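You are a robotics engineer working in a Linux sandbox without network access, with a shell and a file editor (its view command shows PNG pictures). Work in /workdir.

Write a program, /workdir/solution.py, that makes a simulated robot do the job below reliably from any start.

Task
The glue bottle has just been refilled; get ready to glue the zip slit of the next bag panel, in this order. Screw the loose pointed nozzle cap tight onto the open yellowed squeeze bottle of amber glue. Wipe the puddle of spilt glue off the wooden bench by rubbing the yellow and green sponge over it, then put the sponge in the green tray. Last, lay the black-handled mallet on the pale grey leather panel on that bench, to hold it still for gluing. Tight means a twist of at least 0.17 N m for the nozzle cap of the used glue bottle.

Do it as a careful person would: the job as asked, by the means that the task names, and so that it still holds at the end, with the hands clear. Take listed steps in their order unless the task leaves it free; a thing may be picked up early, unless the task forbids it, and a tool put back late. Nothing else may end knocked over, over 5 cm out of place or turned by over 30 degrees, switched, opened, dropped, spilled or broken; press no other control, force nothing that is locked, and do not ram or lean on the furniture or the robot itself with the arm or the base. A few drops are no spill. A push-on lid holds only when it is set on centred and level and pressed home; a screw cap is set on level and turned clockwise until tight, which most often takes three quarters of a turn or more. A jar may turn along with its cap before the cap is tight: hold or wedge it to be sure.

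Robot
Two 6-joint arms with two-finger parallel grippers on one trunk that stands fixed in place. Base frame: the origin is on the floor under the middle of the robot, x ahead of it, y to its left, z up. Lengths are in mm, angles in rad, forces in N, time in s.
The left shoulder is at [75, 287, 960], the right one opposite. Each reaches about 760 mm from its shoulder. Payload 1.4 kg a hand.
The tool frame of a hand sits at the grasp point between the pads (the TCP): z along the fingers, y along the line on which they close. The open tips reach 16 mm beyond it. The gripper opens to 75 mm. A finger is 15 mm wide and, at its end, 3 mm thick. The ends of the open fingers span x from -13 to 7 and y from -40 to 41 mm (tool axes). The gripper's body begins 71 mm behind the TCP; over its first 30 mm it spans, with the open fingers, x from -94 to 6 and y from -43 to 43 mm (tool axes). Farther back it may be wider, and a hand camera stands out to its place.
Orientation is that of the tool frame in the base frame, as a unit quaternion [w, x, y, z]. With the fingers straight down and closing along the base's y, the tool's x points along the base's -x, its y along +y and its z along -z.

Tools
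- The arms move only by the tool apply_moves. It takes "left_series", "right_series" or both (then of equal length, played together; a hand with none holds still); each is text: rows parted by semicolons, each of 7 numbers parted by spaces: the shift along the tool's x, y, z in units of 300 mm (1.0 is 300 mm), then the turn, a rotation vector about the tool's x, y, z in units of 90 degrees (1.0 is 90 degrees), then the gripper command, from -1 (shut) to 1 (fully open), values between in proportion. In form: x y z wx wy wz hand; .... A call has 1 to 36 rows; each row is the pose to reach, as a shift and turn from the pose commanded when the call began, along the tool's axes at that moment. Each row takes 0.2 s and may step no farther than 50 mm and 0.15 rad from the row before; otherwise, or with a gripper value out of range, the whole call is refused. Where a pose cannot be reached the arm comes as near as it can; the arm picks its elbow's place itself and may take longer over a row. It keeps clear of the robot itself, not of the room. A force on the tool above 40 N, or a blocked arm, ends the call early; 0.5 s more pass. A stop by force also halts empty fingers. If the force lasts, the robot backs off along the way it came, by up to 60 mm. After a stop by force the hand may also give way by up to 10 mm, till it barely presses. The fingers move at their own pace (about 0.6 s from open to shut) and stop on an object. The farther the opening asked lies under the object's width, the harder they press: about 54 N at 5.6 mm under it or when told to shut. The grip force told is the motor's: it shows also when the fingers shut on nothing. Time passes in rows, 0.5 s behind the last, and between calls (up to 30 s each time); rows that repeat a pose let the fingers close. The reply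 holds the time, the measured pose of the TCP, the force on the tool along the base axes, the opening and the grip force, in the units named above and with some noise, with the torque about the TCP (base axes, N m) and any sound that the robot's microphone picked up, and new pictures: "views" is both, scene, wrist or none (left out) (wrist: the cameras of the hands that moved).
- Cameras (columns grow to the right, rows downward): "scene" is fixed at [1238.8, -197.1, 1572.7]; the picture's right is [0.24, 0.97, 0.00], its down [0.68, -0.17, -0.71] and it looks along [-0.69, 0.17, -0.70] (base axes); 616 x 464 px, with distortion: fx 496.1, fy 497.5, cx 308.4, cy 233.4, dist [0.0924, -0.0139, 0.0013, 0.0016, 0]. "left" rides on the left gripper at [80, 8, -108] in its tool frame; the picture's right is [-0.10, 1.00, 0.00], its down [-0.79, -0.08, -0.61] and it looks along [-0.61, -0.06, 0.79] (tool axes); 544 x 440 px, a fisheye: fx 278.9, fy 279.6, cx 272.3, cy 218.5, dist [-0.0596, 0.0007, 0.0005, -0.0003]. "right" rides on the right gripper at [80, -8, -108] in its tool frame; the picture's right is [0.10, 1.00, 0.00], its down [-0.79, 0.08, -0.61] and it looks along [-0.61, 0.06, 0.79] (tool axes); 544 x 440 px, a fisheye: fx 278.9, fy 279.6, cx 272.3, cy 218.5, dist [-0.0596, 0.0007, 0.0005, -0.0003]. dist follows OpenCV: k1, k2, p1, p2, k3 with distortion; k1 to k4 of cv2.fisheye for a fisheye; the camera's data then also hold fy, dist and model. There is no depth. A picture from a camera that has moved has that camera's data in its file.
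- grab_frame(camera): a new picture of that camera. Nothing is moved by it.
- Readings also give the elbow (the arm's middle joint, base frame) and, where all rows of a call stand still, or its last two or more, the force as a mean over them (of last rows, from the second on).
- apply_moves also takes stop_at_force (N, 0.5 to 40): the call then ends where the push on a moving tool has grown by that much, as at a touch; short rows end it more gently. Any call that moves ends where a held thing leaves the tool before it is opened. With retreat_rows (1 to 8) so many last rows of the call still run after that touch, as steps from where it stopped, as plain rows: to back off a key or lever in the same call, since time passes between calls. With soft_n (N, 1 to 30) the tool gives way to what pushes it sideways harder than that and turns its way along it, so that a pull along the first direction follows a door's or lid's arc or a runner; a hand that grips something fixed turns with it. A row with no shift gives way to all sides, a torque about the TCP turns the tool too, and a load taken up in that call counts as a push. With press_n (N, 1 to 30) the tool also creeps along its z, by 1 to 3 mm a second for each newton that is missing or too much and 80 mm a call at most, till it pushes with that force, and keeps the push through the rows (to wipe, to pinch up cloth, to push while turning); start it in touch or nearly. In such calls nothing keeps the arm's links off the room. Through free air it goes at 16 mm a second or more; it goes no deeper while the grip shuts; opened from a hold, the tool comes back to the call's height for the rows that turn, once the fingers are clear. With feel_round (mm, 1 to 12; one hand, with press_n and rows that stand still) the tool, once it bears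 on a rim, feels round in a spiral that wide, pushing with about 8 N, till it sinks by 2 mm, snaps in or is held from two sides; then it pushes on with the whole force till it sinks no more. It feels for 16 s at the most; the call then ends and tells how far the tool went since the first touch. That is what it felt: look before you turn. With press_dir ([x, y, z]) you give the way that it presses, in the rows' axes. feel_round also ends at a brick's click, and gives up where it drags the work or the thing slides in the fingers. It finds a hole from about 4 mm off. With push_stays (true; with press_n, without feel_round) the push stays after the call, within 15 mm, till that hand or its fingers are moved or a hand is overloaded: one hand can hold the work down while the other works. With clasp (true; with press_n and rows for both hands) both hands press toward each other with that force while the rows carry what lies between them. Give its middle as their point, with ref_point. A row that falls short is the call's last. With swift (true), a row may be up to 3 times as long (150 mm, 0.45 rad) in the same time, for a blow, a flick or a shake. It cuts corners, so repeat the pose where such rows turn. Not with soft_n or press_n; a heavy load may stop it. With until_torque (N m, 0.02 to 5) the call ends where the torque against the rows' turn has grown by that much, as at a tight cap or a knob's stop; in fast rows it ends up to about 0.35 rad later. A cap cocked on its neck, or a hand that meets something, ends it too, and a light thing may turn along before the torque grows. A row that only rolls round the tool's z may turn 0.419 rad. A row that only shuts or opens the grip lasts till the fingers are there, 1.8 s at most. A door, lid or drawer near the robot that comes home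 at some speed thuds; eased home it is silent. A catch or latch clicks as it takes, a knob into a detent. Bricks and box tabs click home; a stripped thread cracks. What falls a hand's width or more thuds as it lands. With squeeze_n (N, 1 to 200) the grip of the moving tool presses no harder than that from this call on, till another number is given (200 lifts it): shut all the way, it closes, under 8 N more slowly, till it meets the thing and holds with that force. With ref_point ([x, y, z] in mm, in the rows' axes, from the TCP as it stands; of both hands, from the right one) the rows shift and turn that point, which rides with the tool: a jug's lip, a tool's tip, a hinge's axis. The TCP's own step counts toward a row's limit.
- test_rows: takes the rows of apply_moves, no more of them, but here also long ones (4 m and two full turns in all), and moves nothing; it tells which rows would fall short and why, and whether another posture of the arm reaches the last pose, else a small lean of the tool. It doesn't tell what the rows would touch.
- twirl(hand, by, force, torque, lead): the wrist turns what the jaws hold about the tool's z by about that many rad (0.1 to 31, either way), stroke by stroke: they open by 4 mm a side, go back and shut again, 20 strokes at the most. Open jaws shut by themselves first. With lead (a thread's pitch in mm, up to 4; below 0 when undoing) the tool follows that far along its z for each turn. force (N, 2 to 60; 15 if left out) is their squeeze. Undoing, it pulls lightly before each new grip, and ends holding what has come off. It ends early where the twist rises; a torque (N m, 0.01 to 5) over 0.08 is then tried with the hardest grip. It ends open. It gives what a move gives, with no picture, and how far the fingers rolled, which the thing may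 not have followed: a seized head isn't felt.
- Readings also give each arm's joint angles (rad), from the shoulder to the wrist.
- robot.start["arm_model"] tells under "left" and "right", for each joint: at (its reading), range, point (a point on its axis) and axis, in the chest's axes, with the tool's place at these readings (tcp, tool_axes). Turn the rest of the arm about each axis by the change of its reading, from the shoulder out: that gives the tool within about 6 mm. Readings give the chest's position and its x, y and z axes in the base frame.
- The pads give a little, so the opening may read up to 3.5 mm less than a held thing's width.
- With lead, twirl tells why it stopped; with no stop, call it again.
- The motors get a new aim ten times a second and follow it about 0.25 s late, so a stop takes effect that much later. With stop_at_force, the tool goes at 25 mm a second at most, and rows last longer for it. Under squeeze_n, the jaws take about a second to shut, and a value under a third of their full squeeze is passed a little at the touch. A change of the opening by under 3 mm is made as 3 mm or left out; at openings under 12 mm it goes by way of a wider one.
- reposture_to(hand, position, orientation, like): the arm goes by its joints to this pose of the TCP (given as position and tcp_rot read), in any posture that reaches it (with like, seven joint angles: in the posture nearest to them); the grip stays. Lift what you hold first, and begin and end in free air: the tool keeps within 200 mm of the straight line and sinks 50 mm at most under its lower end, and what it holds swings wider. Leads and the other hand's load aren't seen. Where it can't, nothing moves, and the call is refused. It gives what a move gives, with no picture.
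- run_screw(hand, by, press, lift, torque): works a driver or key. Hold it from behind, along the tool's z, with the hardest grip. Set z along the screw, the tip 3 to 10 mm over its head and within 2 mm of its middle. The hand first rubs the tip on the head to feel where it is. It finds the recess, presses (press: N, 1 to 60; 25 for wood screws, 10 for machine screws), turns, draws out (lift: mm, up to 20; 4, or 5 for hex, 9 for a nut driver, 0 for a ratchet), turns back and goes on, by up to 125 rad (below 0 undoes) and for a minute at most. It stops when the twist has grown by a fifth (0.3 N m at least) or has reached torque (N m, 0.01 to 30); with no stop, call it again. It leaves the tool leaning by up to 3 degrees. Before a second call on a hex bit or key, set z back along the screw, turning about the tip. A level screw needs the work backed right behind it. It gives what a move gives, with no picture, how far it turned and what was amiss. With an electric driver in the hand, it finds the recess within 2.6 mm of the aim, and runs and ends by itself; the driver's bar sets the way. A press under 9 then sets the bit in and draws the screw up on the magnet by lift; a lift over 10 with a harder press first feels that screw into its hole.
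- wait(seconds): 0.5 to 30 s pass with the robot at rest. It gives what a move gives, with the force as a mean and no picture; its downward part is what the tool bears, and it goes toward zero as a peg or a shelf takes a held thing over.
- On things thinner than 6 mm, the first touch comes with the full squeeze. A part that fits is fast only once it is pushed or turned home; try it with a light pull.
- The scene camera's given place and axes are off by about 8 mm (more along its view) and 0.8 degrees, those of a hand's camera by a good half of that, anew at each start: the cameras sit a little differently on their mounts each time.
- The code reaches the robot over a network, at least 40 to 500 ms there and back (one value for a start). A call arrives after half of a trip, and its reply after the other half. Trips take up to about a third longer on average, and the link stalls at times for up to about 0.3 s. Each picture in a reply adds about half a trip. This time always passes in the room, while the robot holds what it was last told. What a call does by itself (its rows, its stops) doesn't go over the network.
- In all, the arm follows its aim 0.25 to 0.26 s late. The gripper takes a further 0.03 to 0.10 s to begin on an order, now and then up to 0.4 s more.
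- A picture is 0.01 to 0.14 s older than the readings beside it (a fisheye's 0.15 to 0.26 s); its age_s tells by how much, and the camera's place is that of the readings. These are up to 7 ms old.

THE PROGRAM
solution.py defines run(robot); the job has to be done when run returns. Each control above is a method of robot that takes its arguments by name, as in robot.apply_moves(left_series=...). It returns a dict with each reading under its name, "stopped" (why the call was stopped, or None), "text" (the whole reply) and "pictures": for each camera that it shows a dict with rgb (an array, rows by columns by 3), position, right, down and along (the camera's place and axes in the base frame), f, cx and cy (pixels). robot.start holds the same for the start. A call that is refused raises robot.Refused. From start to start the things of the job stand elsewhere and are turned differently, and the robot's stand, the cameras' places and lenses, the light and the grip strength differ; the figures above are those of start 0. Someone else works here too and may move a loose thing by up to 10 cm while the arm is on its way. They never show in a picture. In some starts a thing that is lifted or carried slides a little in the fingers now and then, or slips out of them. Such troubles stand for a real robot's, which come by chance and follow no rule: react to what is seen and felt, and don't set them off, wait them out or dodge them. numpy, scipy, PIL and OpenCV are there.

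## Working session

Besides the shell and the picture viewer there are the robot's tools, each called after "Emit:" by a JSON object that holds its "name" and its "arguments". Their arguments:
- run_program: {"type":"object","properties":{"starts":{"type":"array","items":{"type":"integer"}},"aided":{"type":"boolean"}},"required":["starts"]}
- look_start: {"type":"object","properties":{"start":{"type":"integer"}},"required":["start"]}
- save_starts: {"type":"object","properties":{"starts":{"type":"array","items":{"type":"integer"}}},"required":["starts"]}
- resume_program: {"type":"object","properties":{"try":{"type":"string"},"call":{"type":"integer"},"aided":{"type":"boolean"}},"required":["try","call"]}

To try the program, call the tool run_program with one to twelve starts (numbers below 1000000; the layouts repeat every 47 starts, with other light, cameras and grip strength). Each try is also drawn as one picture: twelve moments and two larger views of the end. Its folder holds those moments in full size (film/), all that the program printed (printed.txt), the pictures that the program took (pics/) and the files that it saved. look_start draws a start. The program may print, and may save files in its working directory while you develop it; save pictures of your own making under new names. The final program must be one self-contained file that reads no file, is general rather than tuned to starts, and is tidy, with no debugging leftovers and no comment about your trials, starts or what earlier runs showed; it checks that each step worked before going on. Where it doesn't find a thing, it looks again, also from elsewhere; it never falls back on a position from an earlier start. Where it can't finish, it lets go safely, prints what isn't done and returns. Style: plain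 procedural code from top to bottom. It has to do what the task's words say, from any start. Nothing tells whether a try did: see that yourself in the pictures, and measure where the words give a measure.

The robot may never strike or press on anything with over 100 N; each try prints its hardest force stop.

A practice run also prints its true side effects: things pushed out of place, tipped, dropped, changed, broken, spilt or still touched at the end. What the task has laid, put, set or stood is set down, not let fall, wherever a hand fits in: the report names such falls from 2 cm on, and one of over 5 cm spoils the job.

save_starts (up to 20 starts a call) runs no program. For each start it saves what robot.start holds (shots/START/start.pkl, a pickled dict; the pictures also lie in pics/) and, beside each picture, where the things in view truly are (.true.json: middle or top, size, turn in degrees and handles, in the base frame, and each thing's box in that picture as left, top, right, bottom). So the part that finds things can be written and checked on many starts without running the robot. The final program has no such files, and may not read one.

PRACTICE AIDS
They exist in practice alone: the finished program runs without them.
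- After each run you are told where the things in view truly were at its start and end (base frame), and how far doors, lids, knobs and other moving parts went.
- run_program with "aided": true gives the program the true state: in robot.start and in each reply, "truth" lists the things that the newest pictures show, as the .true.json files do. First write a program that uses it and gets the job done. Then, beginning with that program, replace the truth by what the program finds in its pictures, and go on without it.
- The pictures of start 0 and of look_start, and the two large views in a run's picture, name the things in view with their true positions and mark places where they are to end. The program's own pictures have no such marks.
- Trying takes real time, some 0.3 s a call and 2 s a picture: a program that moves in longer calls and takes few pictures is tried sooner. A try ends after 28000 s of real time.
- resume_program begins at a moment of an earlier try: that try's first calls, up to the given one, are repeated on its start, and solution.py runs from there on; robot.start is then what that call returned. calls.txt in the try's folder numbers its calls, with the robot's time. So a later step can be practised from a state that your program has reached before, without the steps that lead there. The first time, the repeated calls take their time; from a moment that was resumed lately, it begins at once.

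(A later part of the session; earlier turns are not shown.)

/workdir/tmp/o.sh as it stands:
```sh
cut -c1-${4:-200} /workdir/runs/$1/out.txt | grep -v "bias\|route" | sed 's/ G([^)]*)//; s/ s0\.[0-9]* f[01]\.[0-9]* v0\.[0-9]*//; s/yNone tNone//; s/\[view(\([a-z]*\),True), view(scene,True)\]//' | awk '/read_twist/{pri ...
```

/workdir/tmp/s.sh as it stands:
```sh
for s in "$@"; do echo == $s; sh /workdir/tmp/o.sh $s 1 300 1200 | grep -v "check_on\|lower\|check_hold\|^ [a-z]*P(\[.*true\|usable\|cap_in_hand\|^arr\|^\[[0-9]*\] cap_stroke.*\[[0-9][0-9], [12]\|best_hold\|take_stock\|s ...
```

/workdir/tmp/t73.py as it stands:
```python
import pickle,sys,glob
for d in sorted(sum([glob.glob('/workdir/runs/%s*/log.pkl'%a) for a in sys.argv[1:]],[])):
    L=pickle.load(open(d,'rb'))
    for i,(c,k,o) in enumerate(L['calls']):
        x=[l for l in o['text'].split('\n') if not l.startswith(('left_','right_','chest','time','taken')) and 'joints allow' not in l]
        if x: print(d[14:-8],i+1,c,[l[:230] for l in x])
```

```bash
cd /workdir; python tmp/t73.py 038; sh tmp/s.sh 038_start316 038_start317 038_start318 038_start319 038_start321 038_start322 | grep "^0\|^-0\|==\|glue_left\|stroke"; python tmp/t85.py 038; for r in 318 319; do sh tmp/o.sh 038_start$r 1 300 200 | sed -n '/usable/,$p' | head -24; done
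```

```text
038_start316 264 apply_moves ['stopped in row 9 (right hand): the held thing left the tool; the commanded pose is now the measured one']
038_start316 311 apply_moves ["right hand out of reach, approached as far as the arm can: row 1 (row 1: the arm can't take that pose from this posture; short by 0.0 mm and 0.052 rad)"]
== 038_start316
[66] cap_stroke  -> [-11, -1.40, 0.52]  
0.02 0.03 -0.07 0.02 0.12 0.07 0.04 0.07 0.07 0.08 0.08 0.06 0.12 0.08 0.03 0.08 0.09 0.08 0.09 0.08 0.11 0.04 0.11 0.03 0.06 0.05 0.06 0.05 0.12 0.31 0.31 0.36 0.30 0.33 0.49 [185] cap_on_bottle  -> True P([ 504.2 -237.2] 0 b108) 
[232] glue_left  -> []  
== 038_start317
[66] cap_stroke  -> [-11, -0.34, 1.18]  
0.07 0.05 0.04 0.04 0.08 0.13 0.07 0.07 0.04 0.08 0.08 0.06 0.03 0.05 0.09 0.06 0.09 0.06 0.05 0.12 0.08 0.11 0.10 0.08 0.10 0.15 0.27 0.29 0.29 0.34 0.40 0.31 0.38 [154] cap_on_bottle  -> True P([ 360.  -123.1] 0 b108) 
[200] glue_left  -> arr14  
[212] glue_left  -> []  
== 038_start318
[66] cap_stroke  -> [-22, -0.52, 0.92]  
0.07 0.07 0.00 0.01 0.04 0.11 0.07 0.10 0.08 0.08 0.12 0.11 0.07 0.07 0.07 0.08 0.09 0.06 0.08 0.04 0.11 0.04 0.09 0.10 0.19 0.29 0.31 0.30 0.35 0.34 0.37 0.33 0.51 [164] cap_on_bottle  -> True P([ 328.6 -107.1] 0 b107) 
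[213] glue_left  -> []  
== 038_start319
[66] cap_stroke  -> [-11, -1.22, 0.39]  
0.04 0.04 0.01 0.07 0.08 0.08 0.08 0.10 0.08 0.09 0.10 0.09 0.03 0.05 0.05 0.04 0.07 0.06 0.04 0.13 0.12 0.06 0.04 0.09 0.12 0.06 0.12 0.09 0.07 0.07 0.07 0.09 0.08 0.07 0.09 0.19 0.22 0.28 0.32 0.34 0.34 0.40 0.42 [219] cap_on_bottle  -> True P([ 483.4 -102.2] 0 b108) 
[258] glue_left  -> arr46  
== 038_start321
[65] cap_stroke  -> [-11, -0.18, 1.44]  
0.06 0.06 0.03 0.06 0.08 0.11 0.06 0.05 0.09 0.08 0.09 0.09 0.11 0.03 0.08 0.11 0.08 0.08 0.11 0.11 0.07 0.10 0.14 0.08 0.04 0.21 0.29 0.32 0.31 0.37 0.32 0.37 [147] cap_on_bottle  -> True P([ 343.6 -124. ] 0 b109) 
[194] glue_left  -> []  
== 038_start322
[66] cap_stroke  -> [0, -0.36, 1.18]  
0.00 0.02 0.03 0.02 0.06 0.07 0.10 0.05 0.08 0.07 0.04 0.06 0.10 0.04 0.06 0.04 0.05 0.08 0.06 0.10 0.05 0.11 0.10 0.08 0.09 0.11 0.30 0.34 0.38 0.31 0.35 [152] cap_on_bottle  -> True P([ 494.5 -187.3] 0 b108) 
[192] glue_left  -> []  
038_start316 turns 0.51 lean ['-11'] tips 109 111 110 110 111 110 110 110 111 111 110 110 111
038_start317 turns 0.51 lean ['-11'] tips 110 109 110 110 110 109 110
038_start318 turns 0.52 lean ['-22'] tips 109 108 109 110 109 109 109 109 109
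038_start319 turns 1.54 lean ['-11'] tips 111 111 109 110 112 111 110 111 112 112 109 111 109 111 110 111 110 110
038_start321 turns 0.52 lean ['-11'] tips 110 111 110 110 110 109
038_start322 turns 0.51 lean ['0'] tips 111 110 111 109 111 111 111
[164] usable  -> [G(sponge p[-6.  0. 27.] z[ 0.34  0.   -0.94] c0.3),, G(sponge p[ 6. -0. 27.] z[-0.34  0.   -0.94] c0.3), G(sponge p[10. -0. 26.] z[
[168] check_on sponge  -> 0.00 spo=0.90 bot=0.26/0.76 tra=0.65 pan=0.91 mal=0.48/0.74 | spo:0.90/1.00 now P([336.9 199.8] 92 b0) true  
[170] lower left P([336.9 199.8] 92 b0) [55, 42] -> 42.13 tcp[335.9 213.   69.6] op75.0 F[-0.6, 0.5, 1.4]  
[172] check_on sponge  -> 0.00 spo=0.90 bot=0.24/0.74 tra=0.65 pan=0.91 mal=0.47/0.75 | spo:0.89/1.00 now P([336.9 199.8] 92 b0) true  
[178] lower left P([336.9 199.8] 92 b0) [30, 20, 10, 0] -> 0.60 tcp[335.6 204.9  28. ] op75.0 F[0.5, 0.5, -2.6]  
[179] shut_on left -> None tcp[339.9 204.5  29.8] op24.6 F[0.5, -0.1, -0.7]  
[180] check_hold left -> None tcp[338.3 222.9  99.2] op24.6 F[-0.7, -0.9, -2.8] 
[181] check_hold left -> None tcp[359.4  66.3 101. ] op24.6 F[-1.8, 2.4, 0.5] 
[185] lower left P([378.1  50.4] -219 b0) [45, 20, 8, 0] -> 1.32 tcp[374.6  52.5  31. ] op24.6 F[-1.3, -0.3, 2.5]  
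[210] rub  -> None tcp[396.3  30.4  96.8] op21.6 F[-0.9, -0.6, -2.6] 
[213] glue_left  -> []  
the sponge has slipped in the fingers; trying again
[225] lower left P([336.9 199.8] 92 b0) [50, 35, 20, 1] -> -1.17 tcp[335.8 204.3  28.5] op21.6 F[2.6, -0.2, 0.2]  
[227] let_go left P([334.5 199.7] 92 b0) -> None tcp[336.1 204.9  28.8] op74.5 F[0.6, 0.0, -0.9] 
[242] cap_on_bottle  -> True None 
[242] take_stock  -> None bottleP([ 327.8 -109.1] 0 b0) true 
 trayP([538.2 391.2] 30 b0) true 
 panelP([581.3  32.8] 67 b0) true 
 malletP([ 536.  -280.5] 361 b0) true 
 spongeP([334.5 199.7] 92 b0) true 
 capP([ 327.8 -109.1] 0 b106) true 
[] 5.1s
[242] usable  -> [G(sponge p[-6.  0. 27.] z[ 0.34  0.   -0.94] c0.3),, G(sponge p[ 6. -0. 27.] z[-0.34  0.   -0.94] c0.3), G(sponge p[10. -0. 26.] z[
the sponge is not where it was; trying again
[219] usable  -> [G(sponge p[-7.  0. 27.] z[ 0.47  0.   -0.88] c0.3),, G(sponge p[-6.  0. 27.] z[ 0.34  0.   -0.94] c0.8), G(sponge p[ 5. -0. 27.] z[
[223] check_on sponge  -> 0.00 spo=0.89 bot=0.42/0.77 tra=0.60 pan=0.91 mal=0.53/0.82 | spo:0.88/1.00 now P([414.2 150.3] 46 b0) true  
[225] lower left P([414.2 150.3] 46 b0) [55, 42] -> 40.90 tcp[400.4 137.3  68.3] op74.8 F[0.0, -0.5, 1.0]  
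[227] check_on sponge  -> 0.00 spo=0.86 bot=0.42/0.76 tra=0.60 pan=0.90 mal=0.53/0.82 | spo:0.86/1.00 now P([414.2 150.3] 46 b0) true  
[233] lower left P([414.2 150.3] 46 b0) [30, 20, 10, 0] -> -1.23 tcp[408.5 145.8  26.2] op74.8 F[1.2, -1.6, 1.4]  
[234] shut_on left -> None tcp[408.8 145.7  25.6] op36.1 F[0.1, -0.3, 2.7]  
[235] check_hold left -> None tcp[391.  129.6  94.3] op32.9 F[0.8, 0.0, -1.5] 
[236] check_hold left -> None tcp[394.6  24.9  96.7] op32.9 F[-2.2, 4.3, 0.2] 
[240] lower left P([426.8  22.5] 3 b0) [45, 20, 8, 0] -> 4.52 tcp[420.3  21.3  30.2] op33.1 F[-2.5, 1.7, 3.0]  
[255] rub  -> None tcp[431.8  27.4  91.4] op32.9 F[3.0, -2.4, -0.3] 
[258] glue_left  -> arr46  
some glue is still on the bench; trying again
[269] lower left P([414.2 150.3] 46 b0) [50, 35, 20, 1] -> 2.96 tcp[409.8 145.3  28.6] op33.1 F[-0.5, -1.0, 3.9]  
[271] let_go left P([414.5 149.7] 46 b0) -> None tcp[406.6 145.7  22.5] op74.8 F[-1.8, 0.8, 1.5] 
[286] cap_on_bottle  -> True None 
[286] take_stock  -> None bottleP([ 482.5 -101.5] 0 b0) true 
 trayP([457.4 385.7] 11 b0) true 
 panelP([637.9  25.2] 72 b0) true 
 malletP([ 534.8 -331.3] 267 b0) true 
 spongeP([416.  151.1] 46 b0) true 
 capP([ 482.5 -101.5] 0 b106) true 
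arr46 6.1s
[286] usable  -> [G(sponge p[-6.  0. 27.] z[ 0.34  0.   -0.94] c40.3),, G(sponge p[ 6. -0. 27.] z[-0.34  0.   -0.94] c40.3), G(sponge p[10. -0. 26.]
[290] check_on sponge  -> 0.00 spo=0.93 bot=0.41/0.77 tra=0.64 pan=0.92 mal=0.53/0.83 | spo:0.92/1.00 now P([416.  151.1] 46 b0) true  
```

View /workdir/runs/038_start318/film.png

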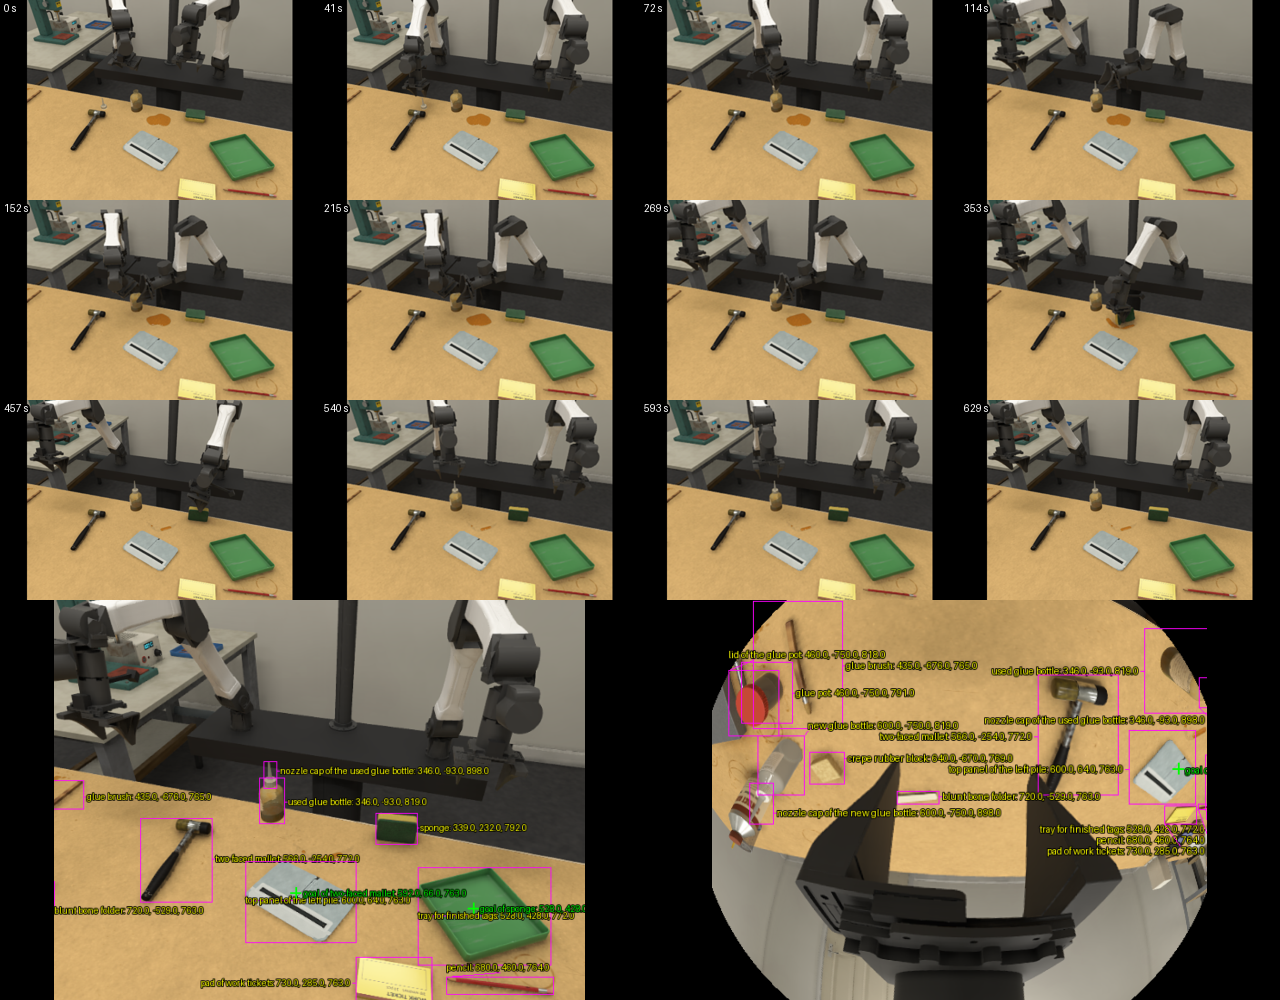

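View /workdir/runs/038_start319/film.png

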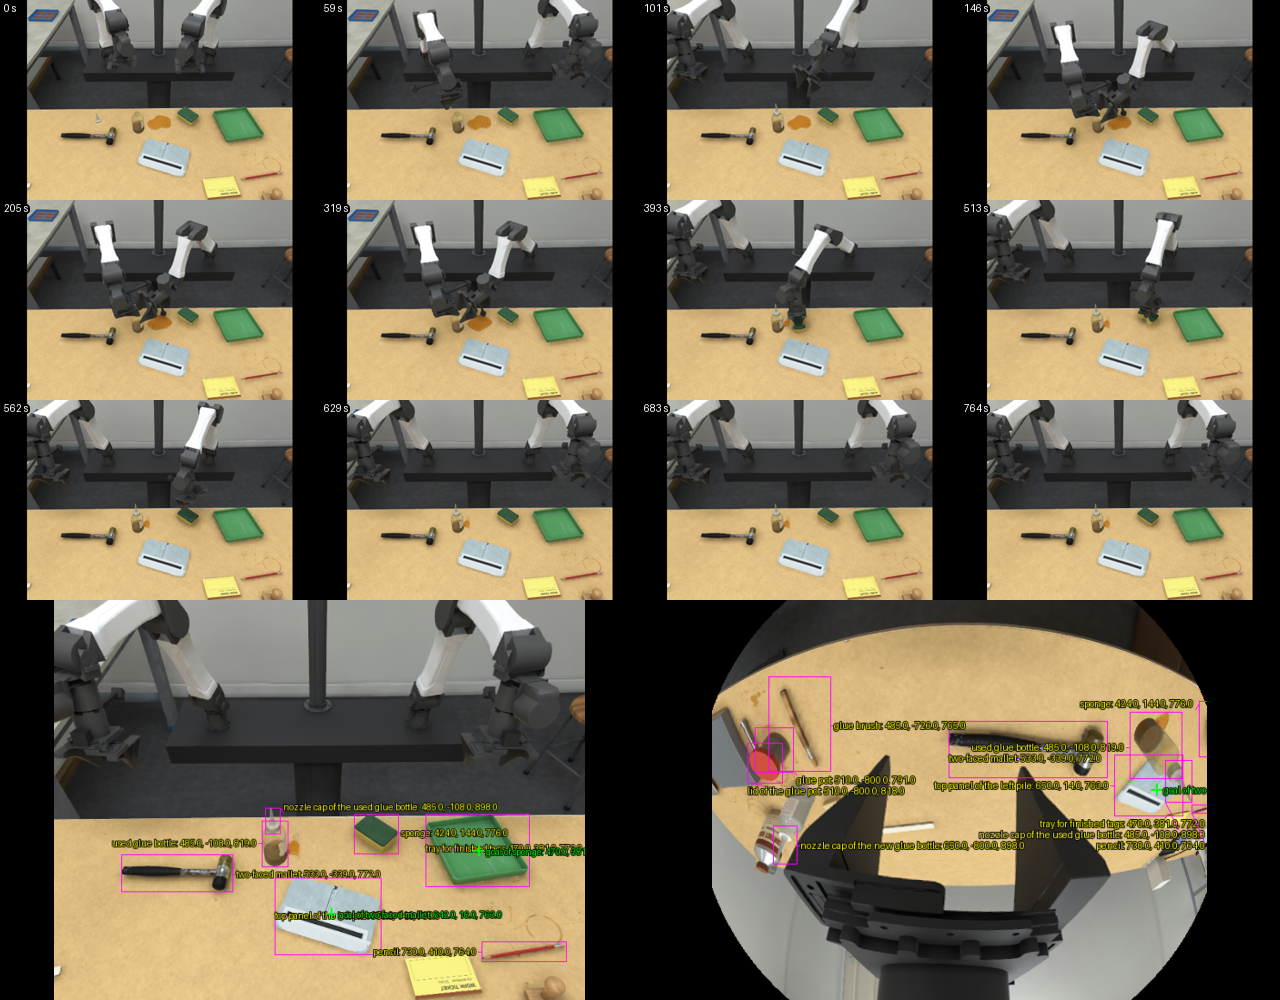

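```bash
cd /workdir && wc -l src/*.py && cat src/a_core.py src/b_body.py
```

```text
   311 src/a_core.py
    96 src/b_body.py
   130 src/c_move.py
   144 src/d_look.py
    30 src/dev.py
    68 src/devrun.py
   341 src/e_find.py
    22 src/exp.py
    47 src/exp_cap.py
    23 src/exp_head.py
    62 src/exp_twist.py
   294 src/f_plan.py
   501 src/g_steps.py
    33 src/hook1.py
    25 src/hook2.py
  2127 total
"""Cap the glue bottle, wipe up the spilt glue, and weight the leather panel with the mallet.

The arms' readings are some degrees off, so every picture is first located against the grain of
the bench top. All places below are in that bench map's frame (mm, close to the base frame).
"""
import contextlib
import copy
import functools
import heapq
import itertools
from types import SimpleNamespace

import cv2
import numpy as np
from scipy.optimize import least_squares, minimize
from scipy.spatial.distance import cdist
from scipy.spatial.transform import Rotation

cv2.setNumThreads(1)

BENCH = 760.0                      # height of the bench top
UP = np.array([0.0, 0.0, 1.0])
FINGERS_DOWN = np.diag([-1.0, 1.0, -1.0])
JOINTS = [0, 1, 3, 4, 5, 6]        # the six real joints among the seven that are read
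MIDDLE = np.array([0, 0.7, 1.3, 0.7, np.pi / 2, 0])    # their angles with the arm and hand straight ahead
OPEN_TIPS = np.array([[7.0, -39.3, 16.0], [7.0, 39.3, 16.0]])   # tool frame, corners facing the camera

CELL = 1.5                         # mm per cell of the bench map
MAP_X, MAP_Y = np.arange(230, 1020, CELL), np.arange(-780, 680, CELL)
MAP_XY = np.stack(np.meshgrid(MAP_X, MAP_Y, indexing="ij"), -1).astype(np.float32)

world = SimpleNamespace(robot=None, read={}, arms={}, scene=None, grain=None, weight=None, things={},
                        puddle=None, glue=None, tried=[], screwed=0.0)


class Trouble(Exception):
    """A step cannot be finished."""


# ---------------------------------------------------------------- geometry and cameras

def turn(vector):
    return Rotation.from_rotvec(vector).as_matrix()


def rotvec(R):
    return Rotation.from_matrix(R).as_rotvec()


def about_up(angle):
    return np.array([[np.cos(angle), -np.sin(angle), 0], [np.sin(angle), np.cos(angle), 0], [0, 0, 1]])


def unit(v):
    return np.asarray(v, float) / (np.linalg.norm(v, axis=-1, keepdims=True) + 1e-12)


def heading(angle):
    return np.array([np.cos(angle), np.sin(angle)])


def direction(v):
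    return np.arctan2(v[1], v[0])


def wrapped(angle, period=2 * np.pi):
    return (angle + period / 2) % period - period / 2


def spin(xy, angle):
    return np.asarray(xy)[..., :2] @ np.array([[np.cos(angle), np.sin(angle)], [-np.sin(angle), np.cos(angle)]])


def at(xy, height):
    """The point(s) at that height over the bench."""
    xy = np.asarray(xy)[..., :2]
    return np.concatenate([xy, np.full(xy.shape[:-1] + (1,), BENCH + height, np.float32)], -1)


def hand_axes(yaw, lean=0.0, toward=None):
    """Fingers down with the hand's body toward yaw, then tips swung out by lean toward a heading."""
    toward = yaw if toward is None else toward
    return turn(lean * np.array([np.sin(toward), -np.cos(toward), 0])) @ about_up(yaw) @ FINGERS_DOWN


def to_pixels(view, X):
    """Pixels of points given in the camera's own axes."""
    d = view.dist
    if view.fisheye:
        r = np.hypot(X[..., 0], X[..., 1]) + 1e-6
        t = np.arctan2(r, X[..., 2])
        s = t * t
        k = t * (1 + s * (d[0] + s * (d[1] + s * (d[2] + s * d[3])))) / r
        x, y = X[..., 0] * k, X[..., 1] * k
    else:
        z = np.maximum(X[..., 2], 1.0)
        a, b = np.clip(X[..., 0] / z, -1.5, 1.5), np.clip(X[..., 1] / z, -1.5, 1.5)
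        s = np.minimum(a * a + b * b, 1.5)
        k = 1 + s * (d[0] + s * (d[1] + s * d[4]))
        x = a * k + 2 * d[2] * a * b + d[3] * (s + 2 * a * a)
        y = b * k + d[2] * (s + 2 * b * b) + 2 * d[3] * a * b
    return np.stack([view.fx * x + view.cx, view.fy * y + view.cy], -1)


def project(view, X):
    X = np.asarray(X, np.float32)
    return to_pixels(view, (X - view.p.astype(np.float32)) @ view.R.astype(np.float32))


def sample(image, uv, outside=0.0):
    """The image's values at these pixels, interpolated."""
    flat = np.asarray(uv, np.float32).reshape(-1, 2)
    grid = np.resize(flat, (len(flat) // 1024 + 1, 1024, 2))
    out = cv2.remap(image, grid, None, cv2.INTER_LINEAR, borderMode=cv2.BORDER_CONSTANT, borderValue=(outside,) * 4)
    return out.reshape((-1,) + image.shape[2:])[:len(flat)].reshape(uv.shape[:-1] + image.shape[2:])


def on_bench(rays, p, R):
    """Where rays (camera axes) from a camera at p, R meet the bench top."""
    v = rays @ R.T
    return p[:2] + v[:, :2] * ((BENCH - p[2]) / np.minimum(v[:, 2], -0.02))[:, None]


def rays_to(view, xy):
    return unit((at(xy, 0) - view.p) @ view.R)


def nudged(p, R, x):
    """A pose shifted by x[:3] and turned by x[3:], given as mm at a radius of 200 mm."""
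    return p + x[:3], turn(x[3:] / 200) @ R


def pose_gap(p, R, p0, R0):
    return np.r_[p - p0, 200 * rotvec(R @ R0.T)]


def make_view(picture, name):
    """A picture with its lens, its pose as told, and its colours relative to the bench's."""
    u, _, vt = np.linalg.svd(np.array([picture["right"], picture["down"], picture["along"]], float).T)
    view = SimpleNamespace(name=name, rgb=picture["rgb"], p=np.array(picture["position"], float), R=u @ vt,
                           fx=picture["f"], fy=picture.get("fy", picture["f"]), cx=picture["cx"], cy=picture["cy"],
                           dist=[float(d) for d in picture.get("dist", [0] * 5)],
                           fisheye=picture.get("model") == "fisheye", located=False)
    soft = np.log(cv2.GaussianBlur(view.rgb.astype(np.float32), (0, 0), 0.8) + 6)
    red, yellow, light = soft[..., 0] - soft[..., 1], soft[..., 1] - soft[..., 2], soft[..., 1]
    tan = (red > 0.03) & (red < 0.38) & (yellow > 0.2) & (yellow < 0.75) & (soft[..., 0] > np.log(120))
    if tan.sum() < 500:
        tan = light > np.median(light)
    view.red, view.yellow, view.light = (c - np.median(c[tan]) for c in (red, yellow, light))
    view.wood = (np.abs(view.red) < 0.07) & (np.abs(view.yellow) < 0.1) & (view.light > -0.5)
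    return view


# ---------------------------------------------------------------- locating a camera by the bench's grain

def grain_of(view):
    """The bench's grain as this view shows it from above, and how finely it shows each cell."""
    X = at(MAP_XY, 0)
    uv = project(view, X)
    far2 = ((X - view.p.astype(np.float32)) ** 2).sum(-1)
    pixel = far2 / (view.fx * float(view.p[2] - BENCH))
    wood = cv2.erode(view.wood.astype(np.uint8), np.ones((5, 5), np.uint8)).astype(np.float32)
    seen = ((sample(wood, uv) > 0.9) & (pixel < 6)).astype(np.float32)
    grey = np.log(view.rgb.astype(np.float32).mean(2) + 4)
    grey = sample(cv2.GaussianBlur(grey, (0, 0), 0.6), uv) * seen
    fine, broad = (cv2.GaussianBlur(grey, (0, 0), s) / (cv2.GaussianBlur(seen, (0, 0), s) + 1e-6) for s in (0.9, 4))
    grain = (fine - broad) * seen
    spread = 1.48 * np.median(np.abs(grain[seen > 0])) if seen.any() else 1.0
    grain = np.clip(grain / (spread + 1e-6), -3, 3)
    seen *= cv2.dilate(cv2.GaussianBlur(np.abs(grain), (0, 0), 1.5), np.ones((5, 5), np.uint8)) < 1.9   # no shadow rims
    return grain * seen, seen / (2 + pixel ** 2)


def match_grain(a, seen_a, b, seen_b, reach, stride=18):
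    """Places in map a, and the places within reach cells of them where map b shows the same grain."""
    half = 15
    w = half + reach
    cover = [cv2.blur((s > 0).astype(np.float32), (2 * half + 1,) * 2) for s in (seen_a, seen_b)]
    pairs = []
    for i, j in itertools.product(range(w, a.shape[0] - w, stride), range(w, a.shape[1] - w, stride)):
        if cover[0][i, j] < 0.65 or cover[1][i, j] < 0.55:
            continue
        s = cv2.matchTemplate(b[i - w:i + w + 1, j - w:j + w + 1], a[i - half:i + half + 1, j - half:j + half + 1],
                              cv2.TM_CCORR_NORMED)
        m, n = np.unravel_index(s.argmax(), s.shape)
        if s[m, n] > 0.28 and min(m, n) > 0 and max(m, n) < 2 * reach:
            peak = [0.5 * (lo - hi) / (lo - 2 * s[m, n] + hi - 1e-9)
                    for lo, hi in ((s[m - 1, n], s[m + 1, n]), (s[m, n - 1], s[m, n + 1]))]
            pairs.append([MAP_XY[i, j], MAP_XY[i, j] + CELL * (np.array([m, n]) + peak - reach)])
    pairs = np.array(pairs, float).reshape(-1, 2, 2)
    return pairs[:, 0], pairs[:, 1]


def fit_to_map(view, reach):
    """Move the view's pose till its grain lies on the map's. Tells whether that succeeded."""
    for k, cells in enumerate((reach, 5, 3)):
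        here, there = match_grain(*grain_of(view), world.grain, world.weight, cells, 18 if k == 0 else 13)
        if len(here) < 10:
            return False
        if k == 0:
            _, agree = cv2.findHomography(here, there, cv2.RANSAC, 2.5, maxIters=4000)
            if agree is None or agree.sum() < max(9, 0.2 * len(here)):
                return False
            here, there = here[agree.ravel() > 0], there[agree.ravel() > 0]
        rays = rays_to(view, here)
        fit = least_squares(lambda x: np.r_[(on_bench(rays, *nudged(view.p, view.R, x)) - there).ravel(), 0.02 * x],
                            np.zeros(6), loss="soft_l1" if k == 0 else "cauchy", f_scale=0.7)
        view.p, view.R = nudged(view.p, view.R, fit.x)
    view.support = int((np.linalg.norm(fit.fun[:-6].reshape(-1, 2), axis=1) < 1.3).sum())
    return view.support >= max(16, 0.4 * len(here))


def locate(view, widely=False):
    """Find the view's true pose from the one it has; widely, also from guesses some degrees away."""
    p, R = view.p, view.R
    guesses = sorted(itertools.product((0, -1, 1), repeat=3), key=np.linalg.norm) if widely else [(0, 0, 0)]
    for guess in guesses:
        view.p, view.R = p, turn(np.radians([3.5, 3.5, 5]) * guess) @ R
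        if fit_to_map(view, 26 if widely else 14):
            view.located = True
            return True
    view.p, view.R = p, R
    return False


def add_to_map(view):
    grain, weight = grain_of(view)
    total = world.weight + weight
    world.grain = (world.grain * world.weight + grain * weight) / (total + 1e-9)
    world.weight = total


# ---------------------------------------------------------------- the arms' kinematics

def make_arm(name, start):
    model = start["arm_model"][name]
    C, c = np.array(start["chest axes"]).T, np.array(start["chest position"])
    u, _, vt = np.linalg.svd(C @ np.array(model["tool_axes"]).T)
    arm = SimpleNamespace(name=name, zero=np.array(model["at"])[JOINTS], limits=np.array(model["range"])[JOINTS],
                          points=np.array(model["point"])[JOINTS] @ C.T + c,
                          axes=unit(np.array(model["axis"])[JOINTS] @ C.T), tcp=C @ model["tcp"] + c, tool=u @ vt,
                          bias=np.zeros(6), grip=1.0, load=None, burden=0.0, adrift=False)
    p, arm.middle_axes, points, axes = chain(arm, MIDDLE)
    wrist = points[5] + axes[5] * ((points[4] - points[5]) @ axes[5])
    arm.wrist = (wrist - p) @ arm.middle_axes
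    arm.senses = np.sign(np.r_[axes[0, 2], axes[1:4, 1], axes[4] @ arm.middle_axes[:, 0], axes[5] @ arm.middle_axes[:, 2]])
    arm.links = np.diff([x - points[0, 0] - 1j * z for x, _, z in (*points[1:4], wrist)], prepend=0)   # in the arm's plane
    arm.aim, arm.aimed, arm.trail = read_pose(arm), read_joints(arm), np.zeros(6)
    view = make_view(start["pictures"][name], name)
    arm.lens_p, arm.lens_R = arm.aim[1].T @ (view.p - arm.aim[0]), arm.aim[1].T @ view.R
    return arm


def chain(arm, q):
    """The tool's place and axes at these joint angles, and each joint's point and axis."""
    R, t, points, axes = np.eye(3), np.zeros(3), [], []
    for step, point, axis in zip(turn(arm.axes * (q - arm.zero)[:, None]), arm.points, arm.axes):
        points.append(R @ point + t)
        axes.append(R @ axis)
        t, R = t + R @ (point - step @ point), R @ step
    return R @ arm.tcp + t, R @ arm.tool, np.array(points), np.array(axes)


def bearing(arm, p):
    return direction(p[:2] - arm.points[0, :2])


def joints_for(arm, p, R, margin=0.06):
    """True joint angles for a pose, elbow up and clear of the limits, or None."""
    wrist = p + R @ arm.wrist
    yaw = bearing(arm, wrist)
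    M = arm.middle_axes.T @ about_up(-yaw) @ R
    pitch, swing, roll = np.arctan2(M[0, 2], M[2, 2]), np.arcsin(np.clip(-M[1, 2], -1, 1)), np.arctan2(M[1, 0], M[1, 1])
    shoulder, upper, fore, last = arm.links
    span = np.linalg.norm((wrist - arm.points[0])[:2]) - 1j * wrist[2] - shoulder - last * np.exp(1j * pitch)
    cosine = (abs(span) ** 2 - abs(upper) ** 2 - abs(fore) ** 2) / (2 * abs(upper * fore))
    if abs(cosine) > 1:
        return None
    elbow = np.arccos(cosine) - np.angle(fore / upper)
    lift = np.angle(span / (upper + fore * np.exp(1j * elbow)))
    q = MIDDLE + arm.senses * [yaw, lift, elbow, wrapped(pitch - lift - elbow), swing, roll]
    inside = (q > arm.limits[:, 0] + arm.bias + margin) & (q < arm.limits[:, 1] + arm.bias - margin)
    return q if inside.all() and q[2] > 0.38 else None


def read_joints(arm):
    return np.array(world.read[arm.name + "_joint angles"])[JOINTS]


def true_joints(arm):
    return read_joints(arm) + arm.bias


def read_pose(arm):
    w, x, y, z = world.read[arm.name + "_tcp_rot"]
    return np.array(world.read[arm.name + "_position"]), Rotation.from_quat([x, y, z, w]).as_matrix()


def tool_pose(arm):
    """Where the tool truly is: the reading, corrected by the joints' known bias."""
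    q = read_joints(arm)
    p, R = chain(arm, q + arm.bias)[:2]
    return read_pose(arm)[0] + p - chain(arm, q)[0], R


def camera_pose(arm, p, R):
    return p + R @ arm.lens_p, R @ arm.lens_R


def opening(arm):
    return world.read[arm.name + "_opening"]


# ---------------------------------------------------------------- the robot's body and what stands in its way

# Each thing as upright blocks in its own frame: x, y, half length, half width, corner radius, height.
BLOCKS = {"bottle": [(0, 0, 32, 32, 32, 90), (0, 0, 24, 24, 24, 98), (0, 0, 16, 16, 16, 121)],
          "cap": [(0, 0, 16, 16, 16, 15), (0, 0, 5, 5, 5, 67)],
          "tray": [(0, 0, 91, 91, 8, 25)],
          "panel": [(0, 0, 107, 72, 14, 5)],
          "sponge": [(0, 0, 46, 31, 8, 32)],
          "mallet": [(-109, 0, 15.5, 42.5, 6, 32), (-52, 0, 43, 6.5, 0, 22), (57, 0, 68, 11.5, 8, 28)]}


def outside(xy, blocks):
    """Distance of points from each block's footprint, below 0 inside it."""
    blocks = np.asarray(blocks, float)
    d = np.abs(xy[..., None, :] - blocks[:, :2]) - blocks[:, 2:4] + blocks[:, 4:5]
    return np.linalg.norm(np.maximum(d, 0), axis=-1) + np.minimum(d.max(-1), 0) - blocks[:, 4]


@functools.cache
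def bare_hand(side, width):
    balls = [(x, y, -80, 21, 0) for x in (-77, -55, -33, -11) for y in (-26, 0, 26)]
    balls += [(-44, 0, -105, 32, 0), (-44, 0, -135, 34, 0), (84, side * 8, -115, 17, 0)]
    balls += [(x, side * 8, -114, 8, 0) for x in (5, 20, 35, 50, 65)]
    for finger in (-1, 1):
        balls += [(x, finger * (width / 2 + 10), -51, 11, 0) for x in range(-82, 0, 16)]
        for z in (14, 9, 2, -7, -19, -33):
            r, back = 1.5 + (16 - z) * 0.147, 13 + (16 - z) * 0.55
            balls += [(x, finger * (width / 2 + r), z, r, 1) for x in np.linspace(r - back, 8 - r, 4)]
    return np.array(balls, float)


def hand_balls(arm, width, grasp=None):
    """Balls (x, y, z, radius; tool frame) round the hand at this opening and round what it holds in this grasp.

    A fifth number is 1 for the parts that are meant to touch things: the fingers and the load.
    """
    balls = [bare_hand(1 if arm.name == "left" else -1, round(width))]
    for x, y, length, across, _, height in BLOCKS[grasp.name] if grasp else []:
        r = min(length, across, height / 2)
        spots = (np.linspace(r - half, half - r, int(1.4 * half / r)) for half in (length, across))
        balls += [(*([x + u, y + v, height - r] - grasp.p) @ grasp.R, r, 1) for u, v in itertools.product(*spots)]
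    return np.vstack(balls)


def own_balls(arm):
    return hand_balls(arm, opening(arm), arm.load)


def body_balls(arm, q, hand):
    """The hand's balls and more round the arm, in the base frame, at these true joint angles."""
    p, R, points, axes = chain(arm, q)
    wrist = points[5] - 35 * R[:, 2]
    elbow = points[2] + 35 * np.cross(unit(points[3] - points[2]), axes[2])
    links = [np.linspace([*wrist, 36, 0], [*wrist + 1.7 * (points[4] - wrist), 39, 0], 3),
             np.linspace([*wrist, 36, 0], [*points[3], 40, 0], 3)[1:],
             np.linspace([*points[3], 40, 0], [*elbow, 48, 0], 7)[1:],
             np.linspace([*points[2], 50, 0], [*points[1], 44, 0], 6)[1:]]
    return np.vstack([np.c_[hand[:, :3] @ R.T + p, hand[:, 3:]]] + links)


def other_arm(arm):
    return world.arms["left" if arm.name == "right" else "right"]


def other_balls(arm):
    other = other_arm(arm)
    return body_balls(other, true_joints(other), own_balls(other))


def gap_between(a, b):
    return (cdist(a[:, :3], b[:, :3]) - a[:, 3:4] - b[:, 3]).min()


def gap_to(balls, thing):
    beside = outside(spin(balls[:, :2] - thing.xy, -thing.yaw), BLOCKS[thing.name])
    above = balls[:, 2:3] - BENCH - thing.base - np.array(BLOCKS[thing.name])[:, 5]
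    return (np.hypot(beside.clip(0), above.clip(0)) + np.maximum(beside, above).clip(None, 0) - balls[:, 3:4]).min()


def clearance(balls, touching=()):
    """Least gap between balls and the bench or the things; fingers and load may meet the ones named."""
    rigid = balls[balls[:, 4] == 0]
    part = rigid if "bench" in touching else balls
    return min([(part[:, 2] - part[:, 3]).min() - BENCH]
               + [gap_to(rigid if thing.name in touching else balls, thing) for thing in world.things.values()])


def room(arm, poses, hand, touching=()):
    """Least clearance of the arm over these poses; far below 0 if one of them is out of reach."""
    postures = list(itertools.takewhile(lambda q: q is not None, (joints_for(arm, *pose) for pose in poses)))
    if len(postures) < len(poses):
        return -1000.0
    balls = np.vstack([body_balls(arm, q, hand) for q in postures])
    return min(clearance(balls, touching), gap_between(balls, other_balls(arm)))
```

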